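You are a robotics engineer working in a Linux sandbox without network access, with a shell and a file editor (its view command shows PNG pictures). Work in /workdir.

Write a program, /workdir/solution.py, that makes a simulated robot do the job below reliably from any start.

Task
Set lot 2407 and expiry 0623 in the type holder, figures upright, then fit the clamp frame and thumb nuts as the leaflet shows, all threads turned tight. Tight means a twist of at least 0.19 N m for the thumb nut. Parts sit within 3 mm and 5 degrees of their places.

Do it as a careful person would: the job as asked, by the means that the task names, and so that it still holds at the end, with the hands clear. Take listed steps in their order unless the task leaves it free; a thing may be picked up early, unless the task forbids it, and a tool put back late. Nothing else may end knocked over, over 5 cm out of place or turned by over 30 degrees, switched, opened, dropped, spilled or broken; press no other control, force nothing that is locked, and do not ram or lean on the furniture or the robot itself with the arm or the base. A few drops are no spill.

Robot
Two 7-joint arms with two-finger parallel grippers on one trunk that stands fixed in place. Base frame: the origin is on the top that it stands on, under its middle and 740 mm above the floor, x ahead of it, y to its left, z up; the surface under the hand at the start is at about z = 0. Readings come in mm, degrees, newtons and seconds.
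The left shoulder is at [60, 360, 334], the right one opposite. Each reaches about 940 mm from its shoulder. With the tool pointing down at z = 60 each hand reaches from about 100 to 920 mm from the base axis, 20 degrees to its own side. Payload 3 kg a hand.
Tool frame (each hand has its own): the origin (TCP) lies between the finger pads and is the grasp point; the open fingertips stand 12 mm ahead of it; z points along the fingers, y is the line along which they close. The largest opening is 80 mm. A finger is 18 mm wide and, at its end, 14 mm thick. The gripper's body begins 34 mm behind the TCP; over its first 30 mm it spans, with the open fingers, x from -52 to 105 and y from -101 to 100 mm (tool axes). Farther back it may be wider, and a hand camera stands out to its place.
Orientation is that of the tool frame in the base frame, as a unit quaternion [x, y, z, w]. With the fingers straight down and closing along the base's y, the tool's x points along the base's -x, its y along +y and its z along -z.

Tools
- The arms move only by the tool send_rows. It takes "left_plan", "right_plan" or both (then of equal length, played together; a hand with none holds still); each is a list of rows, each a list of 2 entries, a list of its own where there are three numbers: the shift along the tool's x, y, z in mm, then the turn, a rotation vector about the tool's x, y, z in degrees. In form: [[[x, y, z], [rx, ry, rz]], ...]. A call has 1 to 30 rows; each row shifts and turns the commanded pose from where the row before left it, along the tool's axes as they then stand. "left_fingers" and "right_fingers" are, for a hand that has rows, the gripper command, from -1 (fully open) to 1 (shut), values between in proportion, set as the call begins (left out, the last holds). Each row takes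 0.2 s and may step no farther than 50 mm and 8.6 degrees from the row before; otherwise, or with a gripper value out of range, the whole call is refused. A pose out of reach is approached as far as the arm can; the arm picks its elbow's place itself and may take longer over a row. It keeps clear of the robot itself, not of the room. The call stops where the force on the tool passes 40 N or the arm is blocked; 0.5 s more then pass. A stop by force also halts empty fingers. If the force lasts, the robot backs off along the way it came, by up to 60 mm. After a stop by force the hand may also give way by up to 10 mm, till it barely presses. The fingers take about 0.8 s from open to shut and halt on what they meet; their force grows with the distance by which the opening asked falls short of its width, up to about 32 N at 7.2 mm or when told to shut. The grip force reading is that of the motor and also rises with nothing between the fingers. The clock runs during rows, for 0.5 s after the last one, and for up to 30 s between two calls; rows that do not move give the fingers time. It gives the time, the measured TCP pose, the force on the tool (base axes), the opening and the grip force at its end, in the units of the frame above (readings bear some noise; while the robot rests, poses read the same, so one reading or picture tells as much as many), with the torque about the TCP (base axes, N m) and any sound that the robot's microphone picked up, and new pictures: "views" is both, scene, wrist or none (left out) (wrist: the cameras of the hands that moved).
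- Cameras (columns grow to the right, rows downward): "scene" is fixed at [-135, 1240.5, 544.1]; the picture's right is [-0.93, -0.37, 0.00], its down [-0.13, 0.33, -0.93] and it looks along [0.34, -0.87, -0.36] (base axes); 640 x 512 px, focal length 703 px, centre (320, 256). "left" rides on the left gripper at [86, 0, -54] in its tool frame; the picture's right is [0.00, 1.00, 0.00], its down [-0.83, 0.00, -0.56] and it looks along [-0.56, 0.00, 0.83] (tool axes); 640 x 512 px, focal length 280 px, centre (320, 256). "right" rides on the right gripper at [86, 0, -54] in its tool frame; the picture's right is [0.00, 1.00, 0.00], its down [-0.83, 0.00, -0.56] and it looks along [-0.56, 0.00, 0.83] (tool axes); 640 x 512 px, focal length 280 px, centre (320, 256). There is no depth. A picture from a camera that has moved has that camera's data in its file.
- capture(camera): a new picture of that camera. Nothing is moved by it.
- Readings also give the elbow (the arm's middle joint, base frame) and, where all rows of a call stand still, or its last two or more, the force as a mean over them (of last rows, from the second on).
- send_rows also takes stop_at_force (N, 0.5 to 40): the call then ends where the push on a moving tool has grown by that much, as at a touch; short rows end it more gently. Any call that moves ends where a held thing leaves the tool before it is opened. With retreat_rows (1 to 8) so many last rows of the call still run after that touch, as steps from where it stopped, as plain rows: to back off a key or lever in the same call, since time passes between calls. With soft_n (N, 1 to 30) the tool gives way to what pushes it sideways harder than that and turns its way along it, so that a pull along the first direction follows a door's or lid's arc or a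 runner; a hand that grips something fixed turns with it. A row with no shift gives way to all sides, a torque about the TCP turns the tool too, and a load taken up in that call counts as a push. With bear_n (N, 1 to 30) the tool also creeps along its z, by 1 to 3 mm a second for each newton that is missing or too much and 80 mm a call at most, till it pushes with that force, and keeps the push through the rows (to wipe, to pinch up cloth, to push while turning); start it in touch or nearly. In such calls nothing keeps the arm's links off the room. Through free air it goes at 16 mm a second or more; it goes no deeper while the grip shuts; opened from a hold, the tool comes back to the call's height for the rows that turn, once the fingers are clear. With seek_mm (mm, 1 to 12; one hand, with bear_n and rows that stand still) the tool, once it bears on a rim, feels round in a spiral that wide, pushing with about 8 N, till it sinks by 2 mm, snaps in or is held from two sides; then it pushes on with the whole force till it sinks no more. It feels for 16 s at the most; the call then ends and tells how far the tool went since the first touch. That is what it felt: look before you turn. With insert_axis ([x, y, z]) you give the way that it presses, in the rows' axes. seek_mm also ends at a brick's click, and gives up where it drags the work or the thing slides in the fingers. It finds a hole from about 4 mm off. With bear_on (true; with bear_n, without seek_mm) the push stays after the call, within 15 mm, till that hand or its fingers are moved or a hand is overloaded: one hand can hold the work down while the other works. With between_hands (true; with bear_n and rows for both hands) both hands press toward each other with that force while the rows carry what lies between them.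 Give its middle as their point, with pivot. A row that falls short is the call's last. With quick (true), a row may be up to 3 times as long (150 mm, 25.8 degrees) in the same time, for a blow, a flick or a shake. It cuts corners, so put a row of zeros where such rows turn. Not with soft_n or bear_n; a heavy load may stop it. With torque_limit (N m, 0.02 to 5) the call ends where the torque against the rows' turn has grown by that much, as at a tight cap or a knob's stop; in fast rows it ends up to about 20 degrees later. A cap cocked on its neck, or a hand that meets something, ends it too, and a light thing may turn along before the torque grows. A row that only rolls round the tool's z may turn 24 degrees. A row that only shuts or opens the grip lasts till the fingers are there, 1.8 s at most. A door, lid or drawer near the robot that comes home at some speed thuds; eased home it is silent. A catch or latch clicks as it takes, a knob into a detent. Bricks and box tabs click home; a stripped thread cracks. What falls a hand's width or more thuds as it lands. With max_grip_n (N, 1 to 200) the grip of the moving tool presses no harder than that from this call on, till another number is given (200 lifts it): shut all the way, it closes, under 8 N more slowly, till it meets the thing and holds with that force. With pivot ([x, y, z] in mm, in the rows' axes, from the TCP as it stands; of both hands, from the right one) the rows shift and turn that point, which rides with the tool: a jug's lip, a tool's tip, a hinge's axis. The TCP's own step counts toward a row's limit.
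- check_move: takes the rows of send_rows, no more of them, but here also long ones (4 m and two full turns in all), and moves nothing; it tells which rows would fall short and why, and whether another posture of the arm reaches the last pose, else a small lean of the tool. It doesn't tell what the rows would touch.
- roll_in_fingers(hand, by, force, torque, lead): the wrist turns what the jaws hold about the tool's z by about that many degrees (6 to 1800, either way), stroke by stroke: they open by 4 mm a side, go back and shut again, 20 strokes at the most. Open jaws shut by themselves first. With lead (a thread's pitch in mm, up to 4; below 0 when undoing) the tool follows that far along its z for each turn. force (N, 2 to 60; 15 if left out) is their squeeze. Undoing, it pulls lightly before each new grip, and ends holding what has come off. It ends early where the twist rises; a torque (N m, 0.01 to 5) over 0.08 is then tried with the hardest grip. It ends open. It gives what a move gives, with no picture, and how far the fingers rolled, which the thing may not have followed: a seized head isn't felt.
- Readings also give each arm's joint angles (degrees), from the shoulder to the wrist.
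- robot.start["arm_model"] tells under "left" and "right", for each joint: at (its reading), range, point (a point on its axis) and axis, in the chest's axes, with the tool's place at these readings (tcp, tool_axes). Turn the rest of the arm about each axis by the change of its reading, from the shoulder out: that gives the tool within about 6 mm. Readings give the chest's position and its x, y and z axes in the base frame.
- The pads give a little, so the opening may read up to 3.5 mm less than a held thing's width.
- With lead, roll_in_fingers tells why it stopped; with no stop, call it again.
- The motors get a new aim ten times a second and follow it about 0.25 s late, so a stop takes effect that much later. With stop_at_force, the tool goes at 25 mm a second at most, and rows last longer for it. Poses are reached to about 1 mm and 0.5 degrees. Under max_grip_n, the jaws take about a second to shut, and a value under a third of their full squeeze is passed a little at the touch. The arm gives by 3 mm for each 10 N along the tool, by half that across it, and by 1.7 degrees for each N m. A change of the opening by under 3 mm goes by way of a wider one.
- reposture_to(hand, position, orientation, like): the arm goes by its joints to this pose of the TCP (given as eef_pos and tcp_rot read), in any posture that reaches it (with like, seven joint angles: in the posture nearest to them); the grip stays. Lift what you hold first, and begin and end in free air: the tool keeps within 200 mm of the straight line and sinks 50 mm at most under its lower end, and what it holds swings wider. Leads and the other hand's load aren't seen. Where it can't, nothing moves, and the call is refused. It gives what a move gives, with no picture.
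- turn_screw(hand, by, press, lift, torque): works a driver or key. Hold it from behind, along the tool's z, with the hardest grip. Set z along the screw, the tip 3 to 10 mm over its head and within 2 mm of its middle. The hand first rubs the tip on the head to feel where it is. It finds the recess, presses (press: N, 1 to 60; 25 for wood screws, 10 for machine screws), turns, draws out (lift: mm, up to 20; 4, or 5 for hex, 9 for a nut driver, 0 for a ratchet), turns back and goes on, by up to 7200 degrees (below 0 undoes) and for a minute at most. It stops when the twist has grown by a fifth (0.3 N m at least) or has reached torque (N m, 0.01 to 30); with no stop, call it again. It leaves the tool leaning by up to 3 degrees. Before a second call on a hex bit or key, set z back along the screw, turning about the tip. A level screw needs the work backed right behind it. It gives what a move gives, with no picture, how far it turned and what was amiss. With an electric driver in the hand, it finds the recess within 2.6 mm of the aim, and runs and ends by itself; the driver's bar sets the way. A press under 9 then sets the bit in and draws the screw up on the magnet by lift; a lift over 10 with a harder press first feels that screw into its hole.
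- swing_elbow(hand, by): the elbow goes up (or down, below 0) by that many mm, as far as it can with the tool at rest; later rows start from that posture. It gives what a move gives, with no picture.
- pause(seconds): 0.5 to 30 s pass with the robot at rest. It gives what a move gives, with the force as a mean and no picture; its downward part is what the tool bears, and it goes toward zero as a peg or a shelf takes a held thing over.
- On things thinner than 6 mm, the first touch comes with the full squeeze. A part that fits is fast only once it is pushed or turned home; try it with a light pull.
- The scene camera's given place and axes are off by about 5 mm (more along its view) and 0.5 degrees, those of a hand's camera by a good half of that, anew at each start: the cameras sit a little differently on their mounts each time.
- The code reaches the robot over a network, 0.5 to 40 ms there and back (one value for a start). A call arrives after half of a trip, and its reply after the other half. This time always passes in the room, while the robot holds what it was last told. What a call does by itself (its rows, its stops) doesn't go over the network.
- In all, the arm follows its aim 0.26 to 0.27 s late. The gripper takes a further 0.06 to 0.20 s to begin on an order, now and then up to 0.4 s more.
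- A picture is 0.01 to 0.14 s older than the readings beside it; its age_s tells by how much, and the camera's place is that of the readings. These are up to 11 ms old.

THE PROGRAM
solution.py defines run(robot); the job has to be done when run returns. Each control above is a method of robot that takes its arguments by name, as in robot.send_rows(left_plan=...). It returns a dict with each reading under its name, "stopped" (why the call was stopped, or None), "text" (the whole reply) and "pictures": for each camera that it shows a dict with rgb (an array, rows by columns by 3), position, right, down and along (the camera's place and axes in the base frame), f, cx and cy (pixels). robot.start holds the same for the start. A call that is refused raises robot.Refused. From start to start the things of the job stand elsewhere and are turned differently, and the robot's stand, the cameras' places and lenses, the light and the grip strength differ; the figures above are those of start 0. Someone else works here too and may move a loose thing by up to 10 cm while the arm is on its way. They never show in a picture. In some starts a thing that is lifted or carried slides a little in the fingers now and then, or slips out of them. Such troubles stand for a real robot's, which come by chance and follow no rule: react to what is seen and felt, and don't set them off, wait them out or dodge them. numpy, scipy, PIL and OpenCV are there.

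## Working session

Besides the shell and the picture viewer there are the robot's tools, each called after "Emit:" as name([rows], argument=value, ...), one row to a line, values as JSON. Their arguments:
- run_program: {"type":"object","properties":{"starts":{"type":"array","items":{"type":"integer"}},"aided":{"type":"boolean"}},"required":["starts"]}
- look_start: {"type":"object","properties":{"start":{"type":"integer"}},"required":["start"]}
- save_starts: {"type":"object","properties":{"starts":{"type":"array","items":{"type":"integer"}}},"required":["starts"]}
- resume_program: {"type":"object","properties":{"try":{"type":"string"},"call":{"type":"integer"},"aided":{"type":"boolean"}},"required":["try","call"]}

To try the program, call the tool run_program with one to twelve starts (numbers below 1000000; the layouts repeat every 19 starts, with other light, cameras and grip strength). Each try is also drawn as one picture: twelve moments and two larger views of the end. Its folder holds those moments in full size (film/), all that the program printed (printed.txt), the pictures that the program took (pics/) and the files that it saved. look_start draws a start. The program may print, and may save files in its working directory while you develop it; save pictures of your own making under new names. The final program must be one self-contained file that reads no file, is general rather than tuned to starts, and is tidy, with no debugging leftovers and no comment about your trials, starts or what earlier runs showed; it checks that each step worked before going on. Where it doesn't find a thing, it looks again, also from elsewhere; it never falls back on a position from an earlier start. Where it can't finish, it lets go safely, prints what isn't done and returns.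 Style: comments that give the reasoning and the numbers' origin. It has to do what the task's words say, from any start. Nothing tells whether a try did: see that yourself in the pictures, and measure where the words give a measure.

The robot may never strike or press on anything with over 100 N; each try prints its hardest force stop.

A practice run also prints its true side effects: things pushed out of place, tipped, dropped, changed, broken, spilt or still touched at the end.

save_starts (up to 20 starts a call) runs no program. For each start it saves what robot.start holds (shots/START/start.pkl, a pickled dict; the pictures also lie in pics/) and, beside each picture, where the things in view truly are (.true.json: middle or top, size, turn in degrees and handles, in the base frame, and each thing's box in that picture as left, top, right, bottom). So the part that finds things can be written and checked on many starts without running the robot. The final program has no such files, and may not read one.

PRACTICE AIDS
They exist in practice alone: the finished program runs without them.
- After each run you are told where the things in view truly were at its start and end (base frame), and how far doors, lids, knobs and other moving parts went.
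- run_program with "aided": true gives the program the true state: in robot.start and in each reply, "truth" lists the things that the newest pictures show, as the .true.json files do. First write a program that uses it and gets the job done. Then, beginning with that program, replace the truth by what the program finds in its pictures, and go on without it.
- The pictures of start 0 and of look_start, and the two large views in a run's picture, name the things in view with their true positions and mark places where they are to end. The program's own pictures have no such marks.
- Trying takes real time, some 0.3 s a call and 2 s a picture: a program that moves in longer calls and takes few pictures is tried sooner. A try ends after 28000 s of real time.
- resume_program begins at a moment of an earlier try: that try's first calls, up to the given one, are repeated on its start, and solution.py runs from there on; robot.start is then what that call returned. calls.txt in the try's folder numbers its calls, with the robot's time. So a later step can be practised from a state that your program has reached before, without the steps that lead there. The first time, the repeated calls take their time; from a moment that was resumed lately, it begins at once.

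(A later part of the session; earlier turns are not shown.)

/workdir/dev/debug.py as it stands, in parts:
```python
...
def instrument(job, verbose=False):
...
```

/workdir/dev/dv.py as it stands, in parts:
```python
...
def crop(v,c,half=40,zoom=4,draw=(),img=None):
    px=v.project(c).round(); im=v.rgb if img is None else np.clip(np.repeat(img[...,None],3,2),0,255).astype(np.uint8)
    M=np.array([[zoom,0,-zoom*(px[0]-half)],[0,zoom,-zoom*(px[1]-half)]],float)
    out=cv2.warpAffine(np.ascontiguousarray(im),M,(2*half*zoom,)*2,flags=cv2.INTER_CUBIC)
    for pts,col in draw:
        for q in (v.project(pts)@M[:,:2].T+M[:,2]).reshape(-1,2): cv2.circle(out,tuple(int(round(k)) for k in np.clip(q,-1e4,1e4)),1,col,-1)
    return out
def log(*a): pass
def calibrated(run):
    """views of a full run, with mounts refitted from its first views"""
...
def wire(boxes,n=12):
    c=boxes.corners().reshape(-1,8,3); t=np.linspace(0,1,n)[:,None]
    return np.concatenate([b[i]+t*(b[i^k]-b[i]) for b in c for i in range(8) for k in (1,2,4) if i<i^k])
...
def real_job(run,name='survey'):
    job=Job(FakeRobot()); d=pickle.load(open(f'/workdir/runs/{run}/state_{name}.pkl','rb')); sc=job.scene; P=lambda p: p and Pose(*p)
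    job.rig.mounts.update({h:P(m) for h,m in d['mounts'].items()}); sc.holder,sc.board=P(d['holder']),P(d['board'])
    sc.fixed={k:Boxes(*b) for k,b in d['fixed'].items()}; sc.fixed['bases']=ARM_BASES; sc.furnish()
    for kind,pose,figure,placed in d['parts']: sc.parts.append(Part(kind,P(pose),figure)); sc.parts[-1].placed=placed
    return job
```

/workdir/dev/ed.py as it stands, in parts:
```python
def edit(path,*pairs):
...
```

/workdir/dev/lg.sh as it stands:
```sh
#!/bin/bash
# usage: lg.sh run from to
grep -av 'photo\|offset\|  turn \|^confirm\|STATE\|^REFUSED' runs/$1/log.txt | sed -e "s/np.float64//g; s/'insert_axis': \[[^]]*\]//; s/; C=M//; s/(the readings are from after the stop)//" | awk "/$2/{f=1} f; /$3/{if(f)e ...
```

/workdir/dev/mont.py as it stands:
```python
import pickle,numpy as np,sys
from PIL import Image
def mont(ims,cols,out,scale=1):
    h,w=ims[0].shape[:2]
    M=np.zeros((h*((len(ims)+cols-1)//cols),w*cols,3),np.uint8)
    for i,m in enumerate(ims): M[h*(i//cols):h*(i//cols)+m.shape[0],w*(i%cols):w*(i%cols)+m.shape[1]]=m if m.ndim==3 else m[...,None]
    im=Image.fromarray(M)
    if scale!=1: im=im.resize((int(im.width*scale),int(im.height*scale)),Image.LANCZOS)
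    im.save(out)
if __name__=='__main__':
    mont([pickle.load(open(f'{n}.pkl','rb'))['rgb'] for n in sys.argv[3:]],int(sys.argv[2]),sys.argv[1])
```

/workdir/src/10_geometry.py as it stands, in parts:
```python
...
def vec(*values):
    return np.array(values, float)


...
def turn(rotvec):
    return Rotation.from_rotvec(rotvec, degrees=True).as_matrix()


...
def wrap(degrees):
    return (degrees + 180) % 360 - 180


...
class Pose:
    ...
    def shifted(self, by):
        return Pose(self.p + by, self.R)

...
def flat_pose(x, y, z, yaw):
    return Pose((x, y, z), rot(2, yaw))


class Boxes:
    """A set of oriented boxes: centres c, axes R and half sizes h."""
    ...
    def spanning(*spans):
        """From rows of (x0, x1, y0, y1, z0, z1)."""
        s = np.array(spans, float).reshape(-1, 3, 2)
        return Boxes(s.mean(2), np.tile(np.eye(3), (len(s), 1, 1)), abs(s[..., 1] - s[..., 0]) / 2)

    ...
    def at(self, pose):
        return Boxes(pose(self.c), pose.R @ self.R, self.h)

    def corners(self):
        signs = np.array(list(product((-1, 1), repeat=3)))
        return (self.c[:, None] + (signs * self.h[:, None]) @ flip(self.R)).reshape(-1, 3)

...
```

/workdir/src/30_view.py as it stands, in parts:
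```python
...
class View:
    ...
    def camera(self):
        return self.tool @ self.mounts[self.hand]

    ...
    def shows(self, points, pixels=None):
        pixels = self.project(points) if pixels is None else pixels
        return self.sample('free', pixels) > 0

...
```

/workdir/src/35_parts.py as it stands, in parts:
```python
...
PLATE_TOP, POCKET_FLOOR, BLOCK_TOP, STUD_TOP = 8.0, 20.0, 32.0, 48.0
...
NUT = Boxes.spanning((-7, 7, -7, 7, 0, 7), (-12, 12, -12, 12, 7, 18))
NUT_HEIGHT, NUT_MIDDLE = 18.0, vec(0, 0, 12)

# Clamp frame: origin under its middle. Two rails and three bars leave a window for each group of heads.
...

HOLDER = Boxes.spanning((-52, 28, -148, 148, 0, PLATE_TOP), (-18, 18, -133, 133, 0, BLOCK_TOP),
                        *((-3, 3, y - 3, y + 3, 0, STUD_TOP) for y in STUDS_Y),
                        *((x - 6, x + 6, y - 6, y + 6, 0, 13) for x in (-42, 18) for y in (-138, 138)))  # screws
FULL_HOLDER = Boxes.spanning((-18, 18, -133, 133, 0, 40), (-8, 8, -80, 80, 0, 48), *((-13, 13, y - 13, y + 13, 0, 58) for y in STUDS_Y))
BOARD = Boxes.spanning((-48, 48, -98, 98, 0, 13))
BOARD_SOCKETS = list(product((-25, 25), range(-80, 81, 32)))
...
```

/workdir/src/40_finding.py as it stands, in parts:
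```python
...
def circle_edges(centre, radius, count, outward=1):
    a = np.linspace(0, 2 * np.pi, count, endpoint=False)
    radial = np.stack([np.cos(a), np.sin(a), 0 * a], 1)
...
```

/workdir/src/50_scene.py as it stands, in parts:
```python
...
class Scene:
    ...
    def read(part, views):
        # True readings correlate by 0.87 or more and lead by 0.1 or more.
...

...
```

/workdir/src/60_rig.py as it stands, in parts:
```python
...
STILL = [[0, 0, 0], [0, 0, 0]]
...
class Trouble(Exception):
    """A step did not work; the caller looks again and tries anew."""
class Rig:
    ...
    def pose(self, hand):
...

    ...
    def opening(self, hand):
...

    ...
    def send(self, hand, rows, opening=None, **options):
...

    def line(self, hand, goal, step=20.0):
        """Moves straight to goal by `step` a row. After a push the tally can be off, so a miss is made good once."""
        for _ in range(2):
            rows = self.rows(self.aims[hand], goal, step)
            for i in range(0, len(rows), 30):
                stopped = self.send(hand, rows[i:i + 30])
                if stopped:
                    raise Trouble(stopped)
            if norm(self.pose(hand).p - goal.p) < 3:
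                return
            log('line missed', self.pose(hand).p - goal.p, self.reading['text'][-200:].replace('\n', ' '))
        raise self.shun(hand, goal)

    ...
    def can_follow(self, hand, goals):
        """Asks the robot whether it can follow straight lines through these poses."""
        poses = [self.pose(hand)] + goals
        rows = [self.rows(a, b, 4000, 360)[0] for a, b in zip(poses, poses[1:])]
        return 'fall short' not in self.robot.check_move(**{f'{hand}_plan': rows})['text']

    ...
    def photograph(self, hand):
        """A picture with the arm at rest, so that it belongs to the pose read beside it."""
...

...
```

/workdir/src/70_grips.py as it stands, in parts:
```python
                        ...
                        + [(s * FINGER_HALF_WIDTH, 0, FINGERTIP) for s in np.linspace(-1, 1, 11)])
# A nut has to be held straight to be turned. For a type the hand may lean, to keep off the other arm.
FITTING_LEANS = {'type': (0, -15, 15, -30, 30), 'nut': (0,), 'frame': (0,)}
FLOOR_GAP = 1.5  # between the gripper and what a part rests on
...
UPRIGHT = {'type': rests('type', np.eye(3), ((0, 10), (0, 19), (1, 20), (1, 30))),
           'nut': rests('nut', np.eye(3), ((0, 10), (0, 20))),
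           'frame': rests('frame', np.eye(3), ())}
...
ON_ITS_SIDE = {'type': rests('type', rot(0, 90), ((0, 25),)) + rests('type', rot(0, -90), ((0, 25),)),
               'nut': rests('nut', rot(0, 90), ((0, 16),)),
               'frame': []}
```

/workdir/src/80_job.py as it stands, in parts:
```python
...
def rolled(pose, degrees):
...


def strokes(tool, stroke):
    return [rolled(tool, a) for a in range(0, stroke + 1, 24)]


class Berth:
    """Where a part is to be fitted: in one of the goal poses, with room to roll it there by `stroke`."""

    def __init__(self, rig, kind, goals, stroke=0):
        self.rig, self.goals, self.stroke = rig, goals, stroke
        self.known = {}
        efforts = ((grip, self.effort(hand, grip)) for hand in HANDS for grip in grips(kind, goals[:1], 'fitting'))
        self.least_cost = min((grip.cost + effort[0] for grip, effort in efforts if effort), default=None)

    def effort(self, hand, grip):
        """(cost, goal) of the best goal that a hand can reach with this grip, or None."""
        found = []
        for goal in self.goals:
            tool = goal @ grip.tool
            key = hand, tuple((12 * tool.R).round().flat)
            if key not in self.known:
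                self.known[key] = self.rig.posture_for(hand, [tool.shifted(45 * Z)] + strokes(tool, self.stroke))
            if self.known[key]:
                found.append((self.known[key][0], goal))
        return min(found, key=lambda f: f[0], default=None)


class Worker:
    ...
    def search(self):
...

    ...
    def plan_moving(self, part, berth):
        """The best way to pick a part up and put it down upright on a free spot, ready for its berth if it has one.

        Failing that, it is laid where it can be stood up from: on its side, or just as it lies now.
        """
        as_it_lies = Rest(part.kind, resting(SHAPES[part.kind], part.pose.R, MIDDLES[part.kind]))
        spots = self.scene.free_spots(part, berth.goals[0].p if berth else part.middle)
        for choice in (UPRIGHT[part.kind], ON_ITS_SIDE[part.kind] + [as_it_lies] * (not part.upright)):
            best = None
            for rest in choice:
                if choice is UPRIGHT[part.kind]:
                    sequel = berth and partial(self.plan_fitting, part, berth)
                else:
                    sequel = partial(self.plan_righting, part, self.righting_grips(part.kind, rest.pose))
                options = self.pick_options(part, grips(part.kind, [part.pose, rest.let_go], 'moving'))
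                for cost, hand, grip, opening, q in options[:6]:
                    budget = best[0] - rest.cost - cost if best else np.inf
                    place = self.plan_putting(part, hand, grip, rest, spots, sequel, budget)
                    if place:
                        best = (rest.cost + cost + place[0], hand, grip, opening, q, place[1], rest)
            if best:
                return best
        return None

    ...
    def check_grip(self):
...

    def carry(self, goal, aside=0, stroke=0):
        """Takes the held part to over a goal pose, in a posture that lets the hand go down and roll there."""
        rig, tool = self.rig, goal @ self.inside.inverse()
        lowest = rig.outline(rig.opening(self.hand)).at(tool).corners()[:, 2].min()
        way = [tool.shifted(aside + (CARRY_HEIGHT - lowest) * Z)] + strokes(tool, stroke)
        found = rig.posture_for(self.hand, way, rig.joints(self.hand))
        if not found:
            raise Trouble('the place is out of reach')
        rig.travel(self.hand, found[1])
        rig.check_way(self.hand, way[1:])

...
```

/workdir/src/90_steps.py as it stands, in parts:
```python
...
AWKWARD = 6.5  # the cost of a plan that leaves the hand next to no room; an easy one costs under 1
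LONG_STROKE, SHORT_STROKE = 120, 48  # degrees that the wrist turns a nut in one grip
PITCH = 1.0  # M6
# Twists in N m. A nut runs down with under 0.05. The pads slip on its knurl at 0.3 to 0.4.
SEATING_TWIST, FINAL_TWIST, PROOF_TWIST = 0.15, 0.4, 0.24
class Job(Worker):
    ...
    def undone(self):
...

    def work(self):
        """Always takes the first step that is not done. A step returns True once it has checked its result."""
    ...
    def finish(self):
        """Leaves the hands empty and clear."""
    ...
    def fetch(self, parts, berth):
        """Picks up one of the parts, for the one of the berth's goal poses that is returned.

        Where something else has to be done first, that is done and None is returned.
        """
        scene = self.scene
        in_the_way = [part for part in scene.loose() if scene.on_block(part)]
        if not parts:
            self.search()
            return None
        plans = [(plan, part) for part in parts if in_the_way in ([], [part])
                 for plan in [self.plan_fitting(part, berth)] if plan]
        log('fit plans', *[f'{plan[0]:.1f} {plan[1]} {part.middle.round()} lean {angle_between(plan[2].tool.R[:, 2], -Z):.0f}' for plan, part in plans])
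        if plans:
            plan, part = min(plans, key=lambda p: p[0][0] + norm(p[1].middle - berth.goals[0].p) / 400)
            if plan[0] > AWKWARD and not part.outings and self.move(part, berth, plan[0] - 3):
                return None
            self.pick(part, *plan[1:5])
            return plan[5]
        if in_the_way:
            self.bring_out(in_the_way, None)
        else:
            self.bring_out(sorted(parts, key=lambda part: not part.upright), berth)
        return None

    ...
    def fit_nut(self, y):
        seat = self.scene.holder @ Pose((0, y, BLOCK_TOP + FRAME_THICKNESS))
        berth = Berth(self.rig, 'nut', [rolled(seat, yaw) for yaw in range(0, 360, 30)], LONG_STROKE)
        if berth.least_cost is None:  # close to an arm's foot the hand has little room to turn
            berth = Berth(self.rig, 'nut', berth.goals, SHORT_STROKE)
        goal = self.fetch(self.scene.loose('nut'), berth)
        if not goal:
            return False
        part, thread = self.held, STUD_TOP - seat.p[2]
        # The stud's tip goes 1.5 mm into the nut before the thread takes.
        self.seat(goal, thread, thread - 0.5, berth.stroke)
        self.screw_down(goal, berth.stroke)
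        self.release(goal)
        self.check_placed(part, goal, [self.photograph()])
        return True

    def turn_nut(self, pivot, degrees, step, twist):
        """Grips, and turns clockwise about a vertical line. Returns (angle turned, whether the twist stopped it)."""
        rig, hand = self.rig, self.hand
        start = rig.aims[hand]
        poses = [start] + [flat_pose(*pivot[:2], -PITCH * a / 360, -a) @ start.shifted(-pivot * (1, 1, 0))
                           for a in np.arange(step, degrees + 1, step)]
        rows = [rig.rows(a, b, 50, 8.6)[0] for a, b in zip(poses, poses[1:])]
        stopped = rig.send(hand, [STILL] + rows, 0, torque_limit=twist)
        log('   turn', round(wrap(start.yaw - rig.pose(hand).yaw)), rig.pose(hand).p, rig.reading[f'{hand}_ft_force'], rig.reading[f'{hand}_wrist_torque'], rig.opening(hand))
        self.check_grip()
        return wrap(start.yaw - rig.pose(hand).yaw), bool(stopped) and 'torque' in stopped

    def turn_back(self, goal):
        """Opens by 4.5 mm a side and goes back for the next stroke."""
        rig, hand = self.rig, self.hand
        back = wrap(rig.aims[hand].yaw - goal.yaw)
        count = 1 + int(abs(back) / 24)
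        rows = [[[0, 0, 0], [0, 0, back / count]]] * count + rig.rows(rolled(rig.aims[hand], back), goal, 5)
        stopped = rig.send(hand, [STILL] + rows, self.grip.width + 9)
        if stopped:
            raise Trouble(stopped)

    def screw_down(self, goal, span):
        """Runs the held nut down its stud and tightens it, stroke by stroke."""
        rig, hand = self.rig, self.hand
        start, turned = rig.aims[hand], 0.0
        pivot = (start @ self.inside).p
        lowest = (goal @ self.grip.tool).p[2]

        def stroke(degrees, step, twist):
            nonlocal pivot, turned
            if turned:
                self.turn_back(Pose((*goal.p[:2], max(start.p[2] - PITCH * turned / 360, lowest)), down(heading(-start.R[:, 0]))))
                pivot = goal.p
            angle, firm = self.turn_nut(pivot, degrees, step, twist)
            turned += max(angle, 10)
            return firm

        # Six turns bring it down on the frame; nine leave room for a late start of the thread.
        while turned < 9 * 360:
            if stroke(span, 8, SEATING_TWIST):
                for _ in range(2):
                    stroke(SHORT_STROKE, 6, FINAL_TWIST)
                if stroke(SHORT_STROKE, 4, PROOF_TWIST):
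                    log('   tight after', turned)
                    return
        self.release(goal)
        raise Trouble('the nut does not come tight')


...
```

View /tmp/o.png

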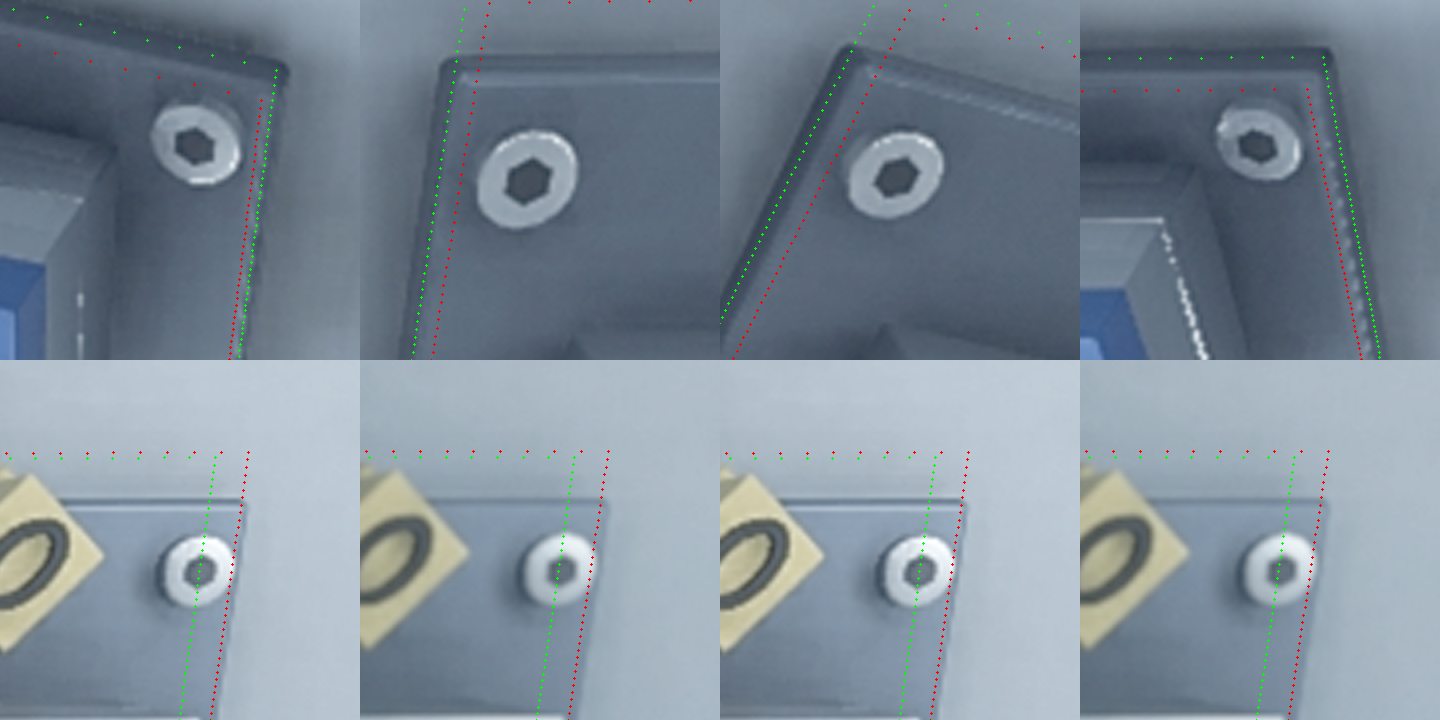

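```bash
cd /workdir; cat > /tmp/v.py <<'E'
import sys; sys.path.insert(0,'/workdir/dev')
from dv import *
V,H,n=calibrated('026_start57'); sc=real_job('026_start57').scene
ims=[]
top=lambda x0,x1,y0,y1,z: wire(Boxes.spanning((x0,x1,y0,y1,z,z)).at(H),80)
scr=np.concatenate([circle_edges(H((x,y,11)),5.5,14)[:,0] for x in (-35,21) for y in (-141,141)])
for k,c in ((46,(15,-140,8)),(49,(-35,-140,8)),(52,(-35,-140,8)),(55,(15,-140,8))):
    ims.append(crop(V[k],H(c),45,4,[(top(-44,30,-150,150,8),(255,0,0)),(scr,(0,255,0))]))
def best(c): return sorted([v for v in V if v.shows(c)],key=lambda v:norm(v.camera.p-c))
ims2=[crop(best(c)[0],c,45,4,[(wire(BOARD.at(sc.board),60),(255,0,0))]) for c in [sc.board((x,y,13)) for x in (-48,48) for y in (-98,98)]]
r=sc.fixed['rest']; cs=r.corners()[[0,2,4,6]]
ims3=[crop(best(c)[0],c,45,4,[(wire(r,30),(255,0,0))]) for c in cs]
im=np.vstack([np.hstack(ims),np.hstack(ims2),np.hstack(ims3)])
cv2.imwrite('/tmp/o.png',(255*(im[...,::-1]/255.)**0.7).astype(np.uint8))
E
python /tmp/v.py
```

```text
(no output)
```

View /tmp/o.png

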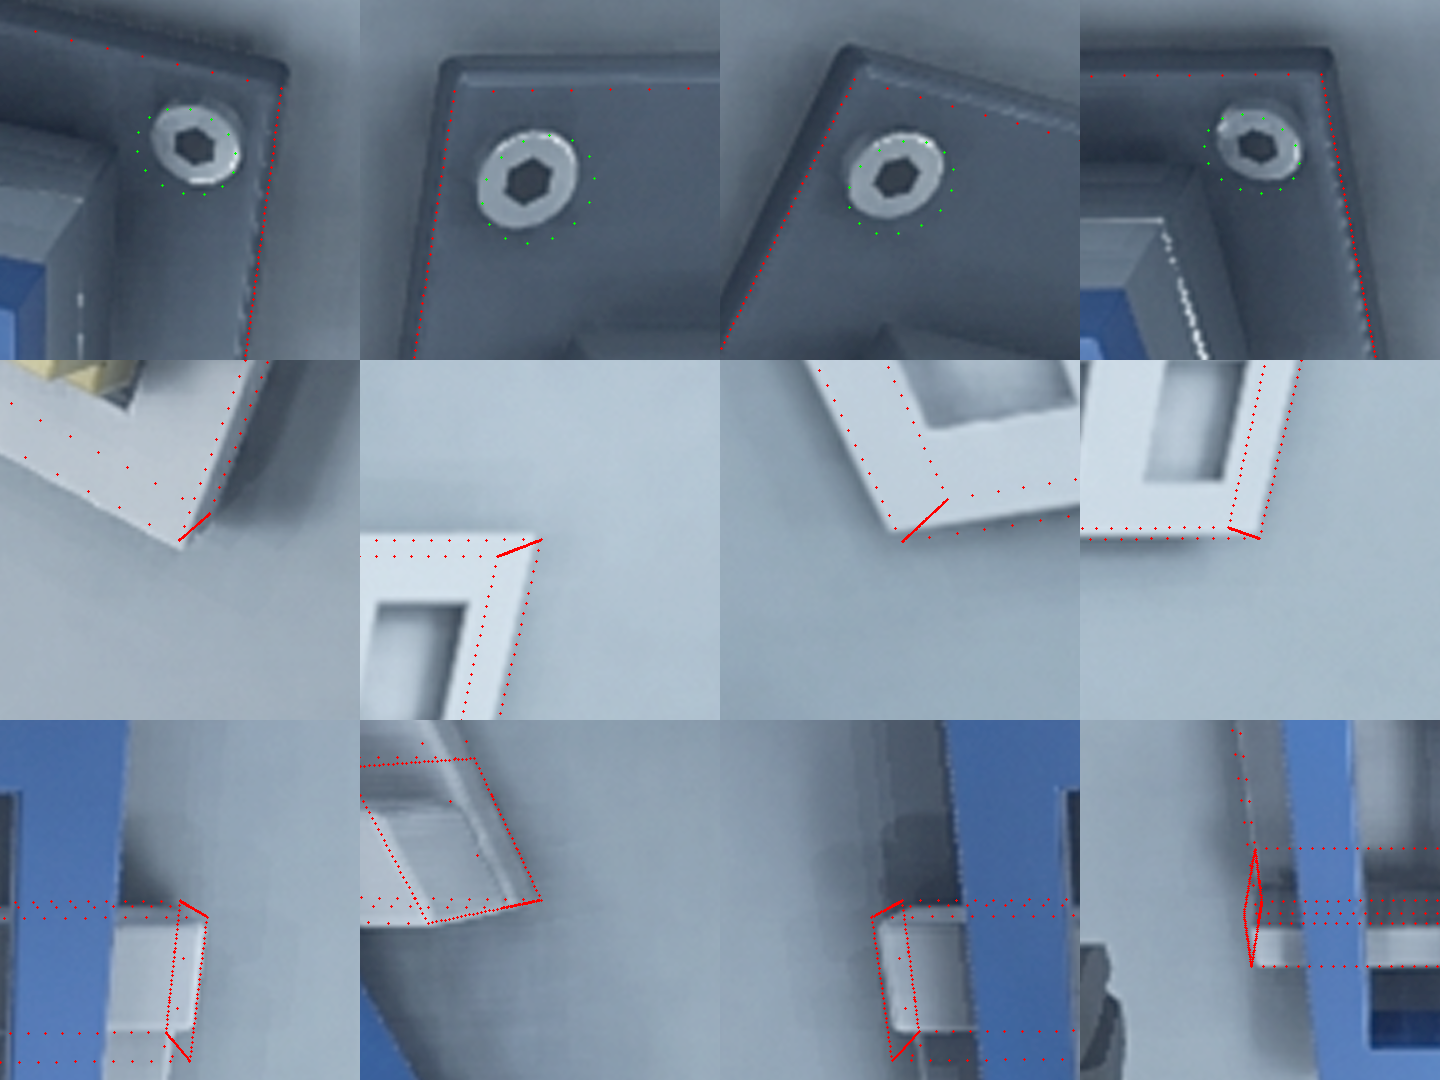

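```bash
cd /workdir; cat > /tmp/e1.py <<'E'
import sys; sys.path.insert(0,'/workdir/dev')
from ed import edit
edit('35_parts.py',
("(-52, 28, -148, 148, 0, PLATE_TOP)","(-46, 31, -151, 151, 0, PLATE_TOP)"),
("0, 13) for x in (-42, 18) for y in (-138, 138)))","0, 12) for x in (-36, 22) for y in (-142, 142)))"),
("BOARD = Boxes.spanning((-48, 48, -98, 98, 0, 13))","BOARD = Boxes.spanning((-49, 49, -99, 99, 0, 13))"),
("NUT_HEIGHT, NUT_MIDDLE = 18.0, vec(0, 0, 12)","NUT_HEIGHT, NUT_MIDDLE = 18.0, vec(0, 0, 12)\nPITCH = 1.0  # M6"))
edit('70_grips.py',
("""# A nut has to be held straight to be turned. For a type the hand may lean, to keep off the other arm.
FITTING_LEANS = {'type': (0, -15, 15, -30, 30), 'nut': (0,), 'frame': (0,)}""",
"""# The hand may lean while it fits a part, to keep off the leaflet or an arm's foot.
FITTING_LEANS = {'type': (0, -15, 15, -30, 30), 'nut': (0, -15, 15), 'frame': (0, -15, 15)}"""))
edit('60_rig.py',
("""    def line(self, hand, goal, step=20.0):""","""    def rows_through(self, start, goals):
        \"\"\"One row to each of these poses in turn.\"\"\"
        return [self.rows(a, b, np.inf, np.inf)[0] for a, b in zip([start] + goals, goals)]

    def line(self, hand, goal, step=20.0):"""),
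("""        poses = [self.pose(hand)] + goals
        rows = [self.rows(a, b, 4000, 360)[0] for a, b in zip(poses, poses[1:])]
""","""        rows = self.rows_through(self.pose(hand), goals)
"""))
edit('80_job.py',
("""def strokes(tool, stroke):
    return [rolled(tool, a) for a in range(0, stroke + 1, 24)]
""","""def screwed(tool, pivot, angles):
    \"\"\"The poses of a tool that follows a nut clockwise down its thread, about the vertical through `pivot`.\"\"\"
    return [flat_pose(*pivot[:2], -PITCH * a / 360, -a) @ tool.shifted(-pivot * (1, 1, 0)) for a in angles]


def way_in(tool, goal, stroke):
    return screwed(tool, goal.p, range(0, stroke + 1, 24))
"""),
("+ strokes(tool, self.stroke))","+ way_in(tool, goal, self.stroke))"),
("+ strokes(tool, stroke)\n","+ way_in(tool, goal, stroke)\n"),
("with room to roll it there by `stroke`","with room to turn it there by `stroke`"),
("lets the hand go down and roll there","lets the hand go down and turn there"),
("""        for choice in (UPRIGHT[part.kind], ON_ITS_SIDE[part.kind] + [as_it_lies] * (not part.upright)):
""","""        for choice in (UPRIGHT[part.kind], [] if part.upright else ON_ITS_SIDE[part.kind] + [as_it_lies]):
"""),
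("default=None)\n\n    def effort","default=np.inf)\n\n    def effort"))
edit('90_steps.py',
("PITCH = 1.0  # M6\n",""),
("""        berth = Berth(self.rig, 'nut', [rolled(seat, yaw) for yaw in range(0, 360, 30)], LONG_STROKE)
        if berth.least_cost is None:  # close to an arm's foot the hand has little room to turn
            berth = Berth(self.rig, 'nut', berth.goals, SHORT_STROKE)
""","""        berth = Berth(self.rig, 'nut', [rolled(seat, yaw) for yaw in range(0, 360, 30)], LONG_STROKE)
        if berth.least_cost > AWKWARD:  # close to an arm's foot the hand has little room to turn
            berth = Berth(self.rig, 'nut', berth.goals, SHORT_STROKE)
"""),
("""        if not parts:
            self.search()
            return None
""","""        if not parts:
            self.search()
            return None
        if np.isinf(berth.least_cost):
            self.rig.shunned.clear()
            raise Trouble('neither hand reaches the place')
"""),
(("    def turn_nut(","        # Six turns"),'''    def turn_nut(self, pivot, degrees, step, twist):
        """Grips, and turns clockwise about a vertical line. Returns (angle turned, whether the twist stopped it)."""
        rig, hand = self.rig, self.hand
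        start = rig.aims[hand]
        rows = rig.rows_through(start, screwed(start, pivot, range(step, degrees + 1, step)))
        stopped = rig.send(hand, [STILL] + rows, 0, torque_limit=twist)
        log('   turn', round(wrap(start.yaw - rig.pose(hand).yaw)), rig.pose(hand).p, rig.reading[f'{hand}_ft_force'], rig.reading[f'{hand}_wrist_torque'], rig.opening(hand))
        self.check_grip()
        return wrap(start.yaw - rig.pose(hand).yaw), bool(stopped) and 'torque' in stopped

    def turn_back(self, home, pivot):
        """Opens by 4.5 mm a side and goes back for the next stroke."""
        rig, hand = self.rig, self.hand
        back = wrap(home.yaw - rig.aims[hand].yaw)
        way = screwed(home, pivot, np.linspace(back, 0, 2 + int(abs(back) / 8)))
        stopped = rig.send(hand, [STILL] + rig.rows_through(rig.aims[hand], way), self.grip.width + 9)
        if stopped:
            raise Trouble(stopped)

    def screw_down(self, goal, span):
        """Runs the held nut down its stud and tightens it, stroke by stroke."""
        rig, hand = self.rig, self.hand
        start, turned = rig.aims[hand], 0.0
        pivot, home = (start @ self.inside).p, goal @ self.grip.tool

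        def stroke(degrees, step, twist):
            nonlocal pivot, turned
            if turned:
                pivot = goal.p
                self.turn_back(home.shifted(max(start.p[2] - home.p[2] - PITCH * turned / 360, 0) * Z), pivot)
            angle, firm = self.turn_nut(pivot, degrees, step, twist)
            turned += max(angle, 10)
            return firm

'''))
E
python /tmp/e1.py; cat dev/ed.py; grep -n "Six turns" -B3 -A3 src/90_steps.py; sed -i 's/berth.least_cost is None/berth.least_cost>AWKWARD/' /tmp/sim.py
cat > dev/probe.py <<'E'
def run(robot):
    job = Job(robot); instrument(job); rig = job.rig
    for name in list(job.steps):
        if name.startswith(('figure', 'proof')): del job.steps[name]
    screw = job.screw_down
    def nut_yaw(goal):
        rig.photograph(job.hand)
        t = [t for t in rig.reading['truth'] if t['name'] == 'thumb nut' and norm(np.array(t['centre'][:2]) - goal.p[:2]) < 8]
        return (t[0]['yaw'], t[0]['centre'][2]) if t else None
    def experiment(goal, span):
        screw(goal, span); hand = job.hand; home = goal @ job.grip.tool
        job.turn_back(screwed(home, goal.p, [48])[0], goal.p); log('EXP final', nut_yaw(goal))
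        for sign, count in ((-1, 22), (1, 26)):
            rig.send(hand, [STILL] * 4, 0)
            for k in range(count):
                a = rig.aims[hand]
                rig.send(hand, rig.rows_through(a, screwed(a, goal.p, [1.5 * sign, 3 * sign])) + [STILL] * 2)
                T = []
                for _ in range(3): T.append(robot.pause(seconds=0.5)[f'{hand}_wrist_torque'][2])
                log('EXP', sign, round(rig.pose(hand).yaw, 1), nut_yaw(goal), T, rig.opening(hand))
    job.screw_down = lambda goal, span: (experiment if goal.p[1] > job.scene.holder.p[1] else screw)(goal, span)
    try: job.work(); job.finish()
    except Exception: log(traceback.format_exc()); print('EXCEPTION')
    print(job.undone()); finish(job)
E
./build.sh probe
```

```text
def edit(path,*pairs):
    path=path if path.startswith('/') else '/workdir/src/'+path
    s=open(path).read()
    for a,b in pairs:
        if isinstance(a,tuple):
            i=s.index(a[0]); s=s[:i]+b+(s[s.index(a[1],i):] if a[1] else '')
        else:
            assert s.count(a)==1,(s.count(a),a)
            s=s.replace(a,b)
    open(path,'w').write(s)
270-            turned += max(angle, 10)
271-            return firm
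272-
273:        # Six turns bring it down on the frame; nine leave room for a late start of the thread.
274-        while turned < 9 * 360:
275-            if stroke(span, 8, SEATING_TWIST):
276-                for _ in range(2):
```

Emit:
run_program(starts=[63,57], aided=true)

```text
start 63: the program ran to its end; ended at 1814 s after 975 calls; force stops 0; side effects: none; picture: runs/029_start63/film.png
truly, at the start (base frame, mm): figure two type middle [280.0, 229.0, 14.0], turned -52.0 degrees; figure four type middle [329.0, 176.0, 14.0], turned -134.0 degrees; figure zero type middle [394.0, -270.0, 14.0], turned -35.0 degrees; figure seven type middle [329.0, -325.0, 14.0], turned 113.0 degrees; figure zero type middle [305.0, -189.0, 14.0], turned 8.0 degrees; figure six type middle [267.0, -60.0, 7.0], turned -33.0 degrees; figure two type middle [126.0, 193.0, 14.0], turned 177.0 degrees; figure three type middle [263.0, -157.0, 14.0], turned -39.0 degrees; blue clamp frame middle [283.0, -498.0, 18.0], turned -71.0 degrees; thumb nut middle [128.0, -258.0, 9.0], turned -4.0 degrees; thumb nut middle [284.0, -250.0, 9.0], turned -102.0 degrees; code leaflet middle [545.0, -175.0, 133.0], turned -91.0 degrees; figure one type middle [364.0, -5.0, 22.0], turned -85.0 degrees; frame rest middle [283.0, -498.0, 7.0], turned -71.0 degrees; type board middle [340.0, -23.0, 7.0], turned -85.0 degrees; figure eight type middle [322.0, -105.0, 22.0], turned -85.0 degrees
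truly, at the end (base frame, mm): figure two type middle [280.0, 229.0, 14.0], turned -52.0 degrees; figure four type middle [329.0, 176.0, 14.0], turned -134.0 degrees; figure zero type middle [394.0, -270.0, 14.0], turned -35.0 degrees; figure seven type middle [329.0, -325.0, 14.0], turned 113.0 degrees; figure zero type middle [305.0, -189.0, 14.0], turned 8.0 degrees; figure six type middle [223.0, 20.0, 7.0], turned -119.0 degrees; figure two type middle [126.0, 193.0, 14.0], turned 177.0 degrees; figure three type middle [263.0, -157.0, 14.0], turned -39.0 degrees; blue clamp frame middle [210.0, -200.0, 36.0], turned 90.0 degrees; thumb nut middle [210.0, -318.0, 49.0], turned -91.0 degrees; thumb nut middle [210.0, -82.0, 49.0], turned -126.0 degrees
laying the parts out: stopped in row 1 (left hand): the arm was blocked (arm near the robot's body); the commanded pose is now the measured one
the clamp frame: the frame has shifted in the fingers
the thumb nut at the EXP end: the nut has shifted in the fingers
the thumb nut at the EXP end: the nut is not seen in its place
the thumb nut at the EXP end: stopped in row 3 (left hand): the held thing left the tool; the commanded pose is now the measured one
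['the thumb nut at the EXP end']

start 57: the program ran to its end; ended at 827 s after 427 calls; force stops 1, the hardest at 40 N; side effects: none; picture: runs/029_start57/film.png
truly, at the start (base frame, mm): figure two type middle [386.0, 184.0, 14.0], turned -125.0 degrees; figure four type middle [227.0, 213.0, 22.0], turned -2.0 degrees; figure zero type middle [400.0, 280.0, 14.0], turned -17.0 degrees; figure seven type middle [170.0, 505.0, 14.0], turned 48.0 degrees; figure zero type middle [223.0, 257.0, 22.0], turned 46.0 degrees; figure six type middle [365.0, 111.0, 14.0], turned -60.0 degrees; figure two type middle [329.0, 43.0, 14.0], turned 81.0 degrees; figure three type middle [453.0, 389.0, 14.0], turned 172.0 degrees; blue clamp frame middle [445.0, -112.0, 18.0], turned -100.0 degrees; thumb nut middle [220.0, -104.0, 9.0], turned -9.0 degrees; thumb nut middle [269.0, -35.0, 9.0], turned -95.0 degrees; figure one type middle [390.0, 441.0, 22.0], turned -90.0 degrees; code leaflet middle [588.0, 257.0, 133.0], turned -90.0 degrees; type board middle [365.0, 425.0, 7.0], turned -90.0 degrees; figure five type middle [340.0, 441.0, 22.0], turned -90.0 degrees; figure eight type middle [340.0, 345.0, 22.0], turned -90.0 degrees
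truly, at the end (base frame, mm): figure two type middle [386.0, 184.0, 14.0], turned -125.0 degrees; figure four type middle [227.0, 213.0, 22.0], turned -2.0 degrees; figure zero type middle [400.0, 280.0, 14.0], turned -17.0 degrees; figure seven type middle [170.0, 505.0, 14.0], turned 48.0 degrees; figure zero type middle [223.0, 257.0, 22.0], turned 46.0 degrees; figure six type middle [365.0, 111.0, 14.0], turned -60.0 degrees; figure two type middle [329.0, 43.0, 14.0], turned 81.0 degrees; figure three type middle [453.0, 389.0, 14.0], turned 172.0 degrees; blue clamp frame middle [260.0, 151.0, 36.0], turned -90.0 degrees; thumb nut middle [260.0, 32.0, 49.0], turned -133.0 degrees; thumb nut middle [260.0, 268.0, 49.0], turned 54.0 degrees
[]
```

```bash
cd /workdir; for s in 63 57; do echo $s; grep -a "^EXP\|tight after\|TROUBLE\|fit plans\|SHUN" runs/029_start$s/log.txt | cut -c1-100; done
```

```text
63
TROUBLE stopped in row 1 (left hand): the arm was blocked (arm near the robot's body); the commanded
fit plans 5.7 right [ 284. -499.   18.] lean 0
TROUBLE the frame has shifted in the fingers
fit plans 5.3 right [ 284. -498.   18.] lean 0
fit plans 1.0 left [ 285. -250.   12.] lean 0 2.6 left [  93. -200.   12.] lean 15
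   tight after 2303.111764781417
EXP final (-123.0, 49.0)
EXP -1 74.5 (-123.0, 49.0) [-0.04, -0.02, 0.0] 25.9
EXP -1 77.7 (-123.0, 49.0) [-0.05, -0.04, -0.03] 25.9
EXP -1 80.7 (-123.0, 49.0) [0.01, 0.01, -0.03] 25.8
EXP -1 83.7 (-123.0, 49.0) [-0.01, -0.04, 0.05] 25.2
EXP -1 86.5 (-123.0, 49.0) [0.04, 0.09, 0.09] 25.4
EXP -1 89.7 (-123.0, 49.0) [0.1, 0.11, 0.05] 24.8
EXP -1 92.6 (-122.0, 49.0) [-0.06, -0.03, -0.02] 24.9
EXP -1 95.4 (-121.0, 49.0) [-0.12, -0.13, -0.03] 24.9
EXP -1 98.4 (-118.0, 49.0) [-0.1, -0.1, -0.08] 24.9
EXP -1 101.4 (-115.0, 49.0) [0.04, -0.06, 0.03] 24.9
EXP -1 104.5 (-112.0, 49.0) [-0.1, 0.01, 0.1] 24.9
EXP -1 107.7 (-109.0, 49.0) [-0.09, -0.02, -0.02] 24.9
EXP -1 110.5 (-106.0, 49.0) [0.02, -0.02, -0.01] 24.9
EXP -1 113.4 (-103.0, 49.0) [0.03, -0.01, 0.0] 24.9
EXP -1 116.4 (-100.0, 49.0) [0.0, -0.04, -0.02] 24.9
EXP -1 119.6 (-97.0, 49.0) [-0.03, 0.01, -0.01] 24.9
EXP -1 122.4 (-94.0, 49.0) [0.04, 0.02, 0.02] 24.9
EXP -1 125.7 (-91.0, 49.0) [0.01, -0.03, 0.0] 24.9
EXP -1 128.5 (-88.0, 49.0) [0.05, 0.01, 0.0] 24.9
EXP -1 131.9 (-85.0, 49.0) [0.0, 0.03, 0.01] 24.9
EXP -1 134.6 (-82.0, 49.0) [0.03, -0.02, -0.01] 24.9
EXP -1 137.4 (-79.0, 49.0) [0.02, 0.0, 0.01] 24.9
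EXP 1 134.8 (-82.0, 49.0) [-0.03, -0.03, -0.02] 24.9
EXP 1 131.6 (-85.0, 49.0) [0.02, 0.05, -0.01] 24.9
EXP 1 128.8 (-88.0, 49.0) [-0.03, -0.01, -0.01] 24.9
EXP 1 125.9 (-90.0, 49.0) [0.01, -0.03, 0.0] 24.9
EXP 1 122.8 (-94.0, 49.0) [0.02, 0.02, 0.04] 24.9
EXP 1 119.7 (-97.0, 49.0) [0.04, 0.01, 0.0] 24.9
EXP 1 116.7 (-100.0, 49.0) [0.05, 0.02, 0.03] 24.9
EXP 1 113.8 (-103.0, 49.0) [0.01, 0.01, 0.05] 24.9
EXP 1 110.9 (-105.0, 49.0) [0.06, 0.06, 0.04] 24.9
EXP 1 108.0 (-108.0, 49.0) [0.03, 0.06, -0.02] 24.9
EXP 1 105.0 (-111.0, 49.0) [0.04, 0.0, -0.03] 24.9
EXP 1 101.8 (-114.0, 49.0) [0.09, 0.1, 0.05] 24.9
EXP 1 99.1 (-117.0, 49.0) [0.02, 0.08, 0.06] 24.9
EXP 1 96.2 (-120.0, 49.0) [0.18, 0.19, 0.02] 24.9
EXP 1 92.9 (-122.0, 49.0) [0.11, 0.09, 0.02] 24.9
EXP 1 90.3 (-124.0, 49.0) [0.14, 0.1, 0.08] 24.9
EXP 1 87.2 (-125.0, 49.0) [0.16, 0.1, 0.19] 25.1
EXP 1 84.0 (-125.0, 49.0) [0.14, 0.1, 0.16] 25.4
EXP 1 80.8 (-126.0, 49.0) [0.05, 0.13, 0.11] 25.6
EXP 1 78.0 (-126.0, 49.0) [0.11, 0.12, 0.06] 25.9
EXP 1 75.0 (-126.0, 49.0) [0.11, 0.04, 0.07] 26.0
EXP 1 71.9 (-126.0, 49.0) [0.09, 0.03, 0.07] 26.0
EXP 1 68.9 (-126.0, 49.0) [0.02, 0.01, 0.0] 26.0
EXP 1 65.8 (-126.0, 49.0) [0.03, 0.08, -0.06] 25.9
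EXP 1 62.8 (-126.0, 49.0) [-0.03, -0.11, -0.1] 25.5
EXP 1 59.7 (-126.0, 49.0) [0.0, 0.02, -0.01] 25.2
fit plans 0.9 left [  93. -200.   12.] lean 15
TROUBLE the nut has shifted in the fingers
fit plans 4.3 right [ 295. -271.   12.] lean 15
   tight after 2317.7506323194257
TROUBLE the nut is not seen in its place
fit plans 0.4 left [ 210. -318.   52.] lean 15
TROUBLE stopped in row 3 (left hand): the held thing left the tool; the commanded pose is now the me
57
fit plans 0.9 right [ 445. -112.   18.] lean 0
fit plans 0.4 right [269. -35.  12.] lean 0 2.3 right [ 220. -104.   12.] lean 0
   tight after 2263.330253828207
EXP final (53.0, 49.0)
EXP -1 -0.3 (53.0, 49.0) [0.02, -0.03, -0.02] 25.9
EXP -1 2.7 (53.0, 49.0) [0.0, 0.02, 0.03] 25.8
EXP -1 5.8 (53.0, 49.0) [-0.02, 0.13, -0.01] 25.7
EXP -1 8.8 (53.0, 49.0) [0.09, 0.11, 0.01] 25.4
EXP -1 12.0 (53.0, 49.0) [0.17, 0.06, 0.1] 25.2
EXP -1 15.3 (53.0, 49.0) [0.14, 0.15, 0.13] 24.7
EXP -1 17.5 (53.0, 49.0) [-0.13, -0.08, 0.03] 24.6
EXP -1 20.4 (56.0, 49.0) [0.0, -0.08, -0.08] 24.6
EXP -1 23.7 (59.0, 49.0) [-0.07, -0.11, -0.05] 24.6
EXP -1 26.7 (62.0, 49.0) [-0.09, -0.01, -0.02] 24.6
EXP -1 29.5 (65.0, 49.0) [-0.07, -0.08, -0.11] 24.6
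EXP -1 32.6 (68.0, 49.0) [-0.07, 0.05, -0.04] 24.6
EXP -1 35.6 (71.0, 49.0) [-0.08, -0.01, -0.04] 24.6
EXP -1 38.7 (74.0, 49.0) [-0.08, 0.0, 0.02] 24.6
EXP -1 41.9 (77.0, 49.0) [-0.03, -0.04, -0.02] 24.6
EXP -1 44.8 (80.0, 49.0) [-0.04, 0.0, -0.04] 24.6
EXP -1 47.8 (83.0, 49.0) [-0.04, 0.0, -0.04] 24.6
EXP -1 50.7 (86.0, 49.0) [-0.04, -0.05, -0.03] 24.6
EXP -1 53.7 (89.0, 49.0) [0.05, -0.04, -0.04] 24.6
EXP -1 56.8 (92.0, 49.0) [-0.01, 0.01, 0.02] 24.6
EXP -1 59.8 (96.0, 49.0) [-0.02, 0.02, 0.0] 24.6
EXP -1 62.8 (98.0, 49.0) [0.03, 0.02, -0.01] 24.6
EXP 1 60.0 (96.0, 49.0) [0.02, -0.04, 0.02] 24.6
EXP 1 56.9 (92.0, 49.0) [-0.04, -0.06, -0.02] 24.6
EXP 1 54.0 (90.0, 49.0) [0.0, 0.03, -0.04] 24.6
EXP 1 50.9 (87.0, 49.0) [0.02, 0.05, 0.04] 24.6
EXP 1 48.1 (84.0, 49.0) [0.04, 0.05, 0.05] 24.6
EXP 1 45.0 (81.0, 49.0) [0.03, 0.05, 0.01] 24.6
EXP 1 42.1 (78.0, 49.0) [0.06, 0.06, -0.05] 24.6
EXP 1 39.0 (75.0, 49.0) [0.04, 0.02, 0.02] 24.6
EXP 1 36.0 (72.0, 49.0) [0.14, -0.04, 0.0] 24.6
EXP 1 33.1 (69.0, 49.0) [-0.02, -0.01, -0.03] 24.6
EXP 1 30.3 (66.0, 49.0) [0.07, 0.08, 0.04] 24.6
EXP 1 27.2 (64.0, 49.0) [0.09, 0.11, 0.07] 24.6
EXP 1 24.3 (61.0, 49.0) [0.12, 0.06, 0.07] 24.6
EXP 1 21.4 (58.0, 49.0) [0.09, 0.14, 0.06] 24.6
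EXP 1 18.5 (56.0, 49.0) [0.13, 0.1, 0.04] 24.6
EXP 1 15.4 (55.0, 49.0) [0.11, 0.1, 0.13] 24.8
EXP 1 12.5 (54.0, 49.0) [0.23, 0.14, 0.11] 25.3
EXP 1 9.5 (54.0, 49.0) [0.08, 0.06, 0.11] 25.5
EXP 1 6.1 (53.0, 49.0) [0.03, 0.14, 0.1] 25.8
EXP 1 3.3 (53.0, 49.0) [0.14, 0.15, 0.11] 25.7
EXP 1 0.1 (53.0, 49.0) [0.01, 0.07, 0.02] 25.7
EXP 1 -2.9 (53.0, 49.0) [-0.06, -0.03, 0.01] 25.7
EXP 1 -6.2 (53.0, 49.0) [-0.03, 0.0, -0.01] 25.8
EXP 1 -8.8 (53.0, 49.0) [0.02, 0.0, -0.1] 25.7
EXP 1 -12.0 (54.0, 49.0) [-0.07, -0.02, -0.09] 25.1
EXP 1 -14.9 (54.0, 49.0) [-0.05, -0.1, -0.04] 25.0
fit plans 1.1 left [ 220. -104.   12.] lean 0
   tight after 2267.4578858075383
```

```bash
cd /workdir; grep -a "in hand\|TROUBLE\|^sits\|drag plan\|gripped\|SHUN\|line missed\|blocked\|left the tool\|move plan\|LOOSE" runs/029_start63/log.txt | cut -c1-200; grep -a -B3 "^sits nut" runs/029_start63/log.txt | grep -a photo;  dev/lg.sh 029_start63 'fit plans 4.3 right' 'sits nut' 130 | grep -a turn | awk 'NR%5==1 || NR>46'
```

```text
move plan type None [267.83 -60.02   6.9 ] [-0.84  0.54 -0.  ] (np.float64(7.8), 'left', 16.0, array([220.,  15.,   0.]), [15, 40], 65)
gripped 15.6 20.2 [ 0.85  0.19 -0.44]
in hand [0. 0.] [-0. -0.  0.] 15.6
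move plan nut None [ 128.18 -257.61   12.  ] [ 0. -0.  1.] None
drag plan nut None [ 128.18 -257.61   12.  ] (np.float64(15.5), 'left', 26.0, array([-35.  ,  60.62,   0.  ]), 30)
gripped 24.3 20.2 [ 0.45  0.68 -0.73]
#66 t166.3 send_rows {} p [  95.2 -189.7   24.1] F [-0.8  0.  -0.3] T [0.02 0.01 0.04] gap 36.5 | stops so far: 1 stopped in row 1 (left hand): the arm was blocked (arm near the robot's body); C=M
TROUBLE stopped in row 1 (left hand): the arm was blocked (arm near the robot's body); the commanded pose is now the measured one
gripped 35.7 19.8 [ 0.34  0.35 -0.1 ]
in hand [0.31 0.28] [ 3.45  0.29 -0.03] 35.6
TROUBLE the frame has shifted in the fingers
in hand [0.26 0.38] [3.21 0.52 4.6 ] 35.7
gripped 35.7 19.4 [ 0.13 -0.17 -0.1 ]
in hand [0.57 0.57] [ 0.31 -0.17  0.4 ] 35.7
sits frame None 0.73 [-0.14  0.28 -0.26] [-0.16 -0.3  -0.05] 0.7
gripped 25.5 20.2 [-1.42  1.03  0.3 ]
in hand [0.8 0.8] [ 0.43 -0.02 -0.  ] 25.5
sits nut None 0.81 [0.03 0.01 0.27] [-0.04  0.02  0.  ] 0.3
gripped 25.1 19.5 [ 0.29 -0.67 -0.29]
in hand [0.26 0.26] [0.25 0.8  0.24] 25.1
TROUBLE the nut has shifted in the fingers
in hand [0. 0.] [ 0.  0. -0.] 25.1
gripped 24.9 19.7 [ 0.48  0.49 -0.03]
in hand [0.79 0.79] [-0.07 -0.14  0.06] 24.9
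sits nut None 0.27 [ 0.02  0.1  -1.92] [-0.18 -0.02 -0.  ] 2.0
TROUBLE the nut is not seen in its place
gripped 25.3 20.0 [ 0.42 -0.09 -0.22]
#441 t1148.9 send_rows {} p [ 212.6 -319.1   91.5] F [-0.3  1.  -0.2] T [-0.02  0.01 -0.03] gap 0.0 | stops so far: 1 stopped in row 3 (left hand): the held thing left the tool; C=M
TROUBLE stopped in row 3 (left hand): the held thing left the tool; the commanded pose is now the measured one
#283 photo 79 left t773.6
#286 photo 80 left t777.6
#425 photo 89 right t1114.1
```

```bash
cd /workdir; grep -a -B1 "^in hand\|^sits nut" runs/029_start63/log.txt | grep -a "photo" | awk '{printf "%s ", $3}'; cat > /tmp/v.py <<'E'
import sys; sys.path.insert(0,'/workdir/dev')
from dv import *
import re
V,H,n=calibrated('029_start63')
L=open('/workdir/runs/029_start63/log.txt').read()
ids=[int(m[1]) for m in re.finditer(r'photo (\d+) .*\n(?:in hand|sits nut)',L)]
ims=[cv2.putText(V[k].rgb.copy(),str(k),(10,30),0,1,(255,0,0),2) for k in ids]
ims=[cv2.resize(i,None,fx=.7,fy=.7) for i in ims]
while len(ims)%4: ims.append(ims[0]*0)
cv2.imwrite('/tmp/o.png',np.vstack([np.hstack(ims[i:i+4]) for i in range(0,len(ims),4)])[...,::-1])
E
python /tmp/v.py
```

```text
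15 21 22 27 30 80 82 83 88 89 
```

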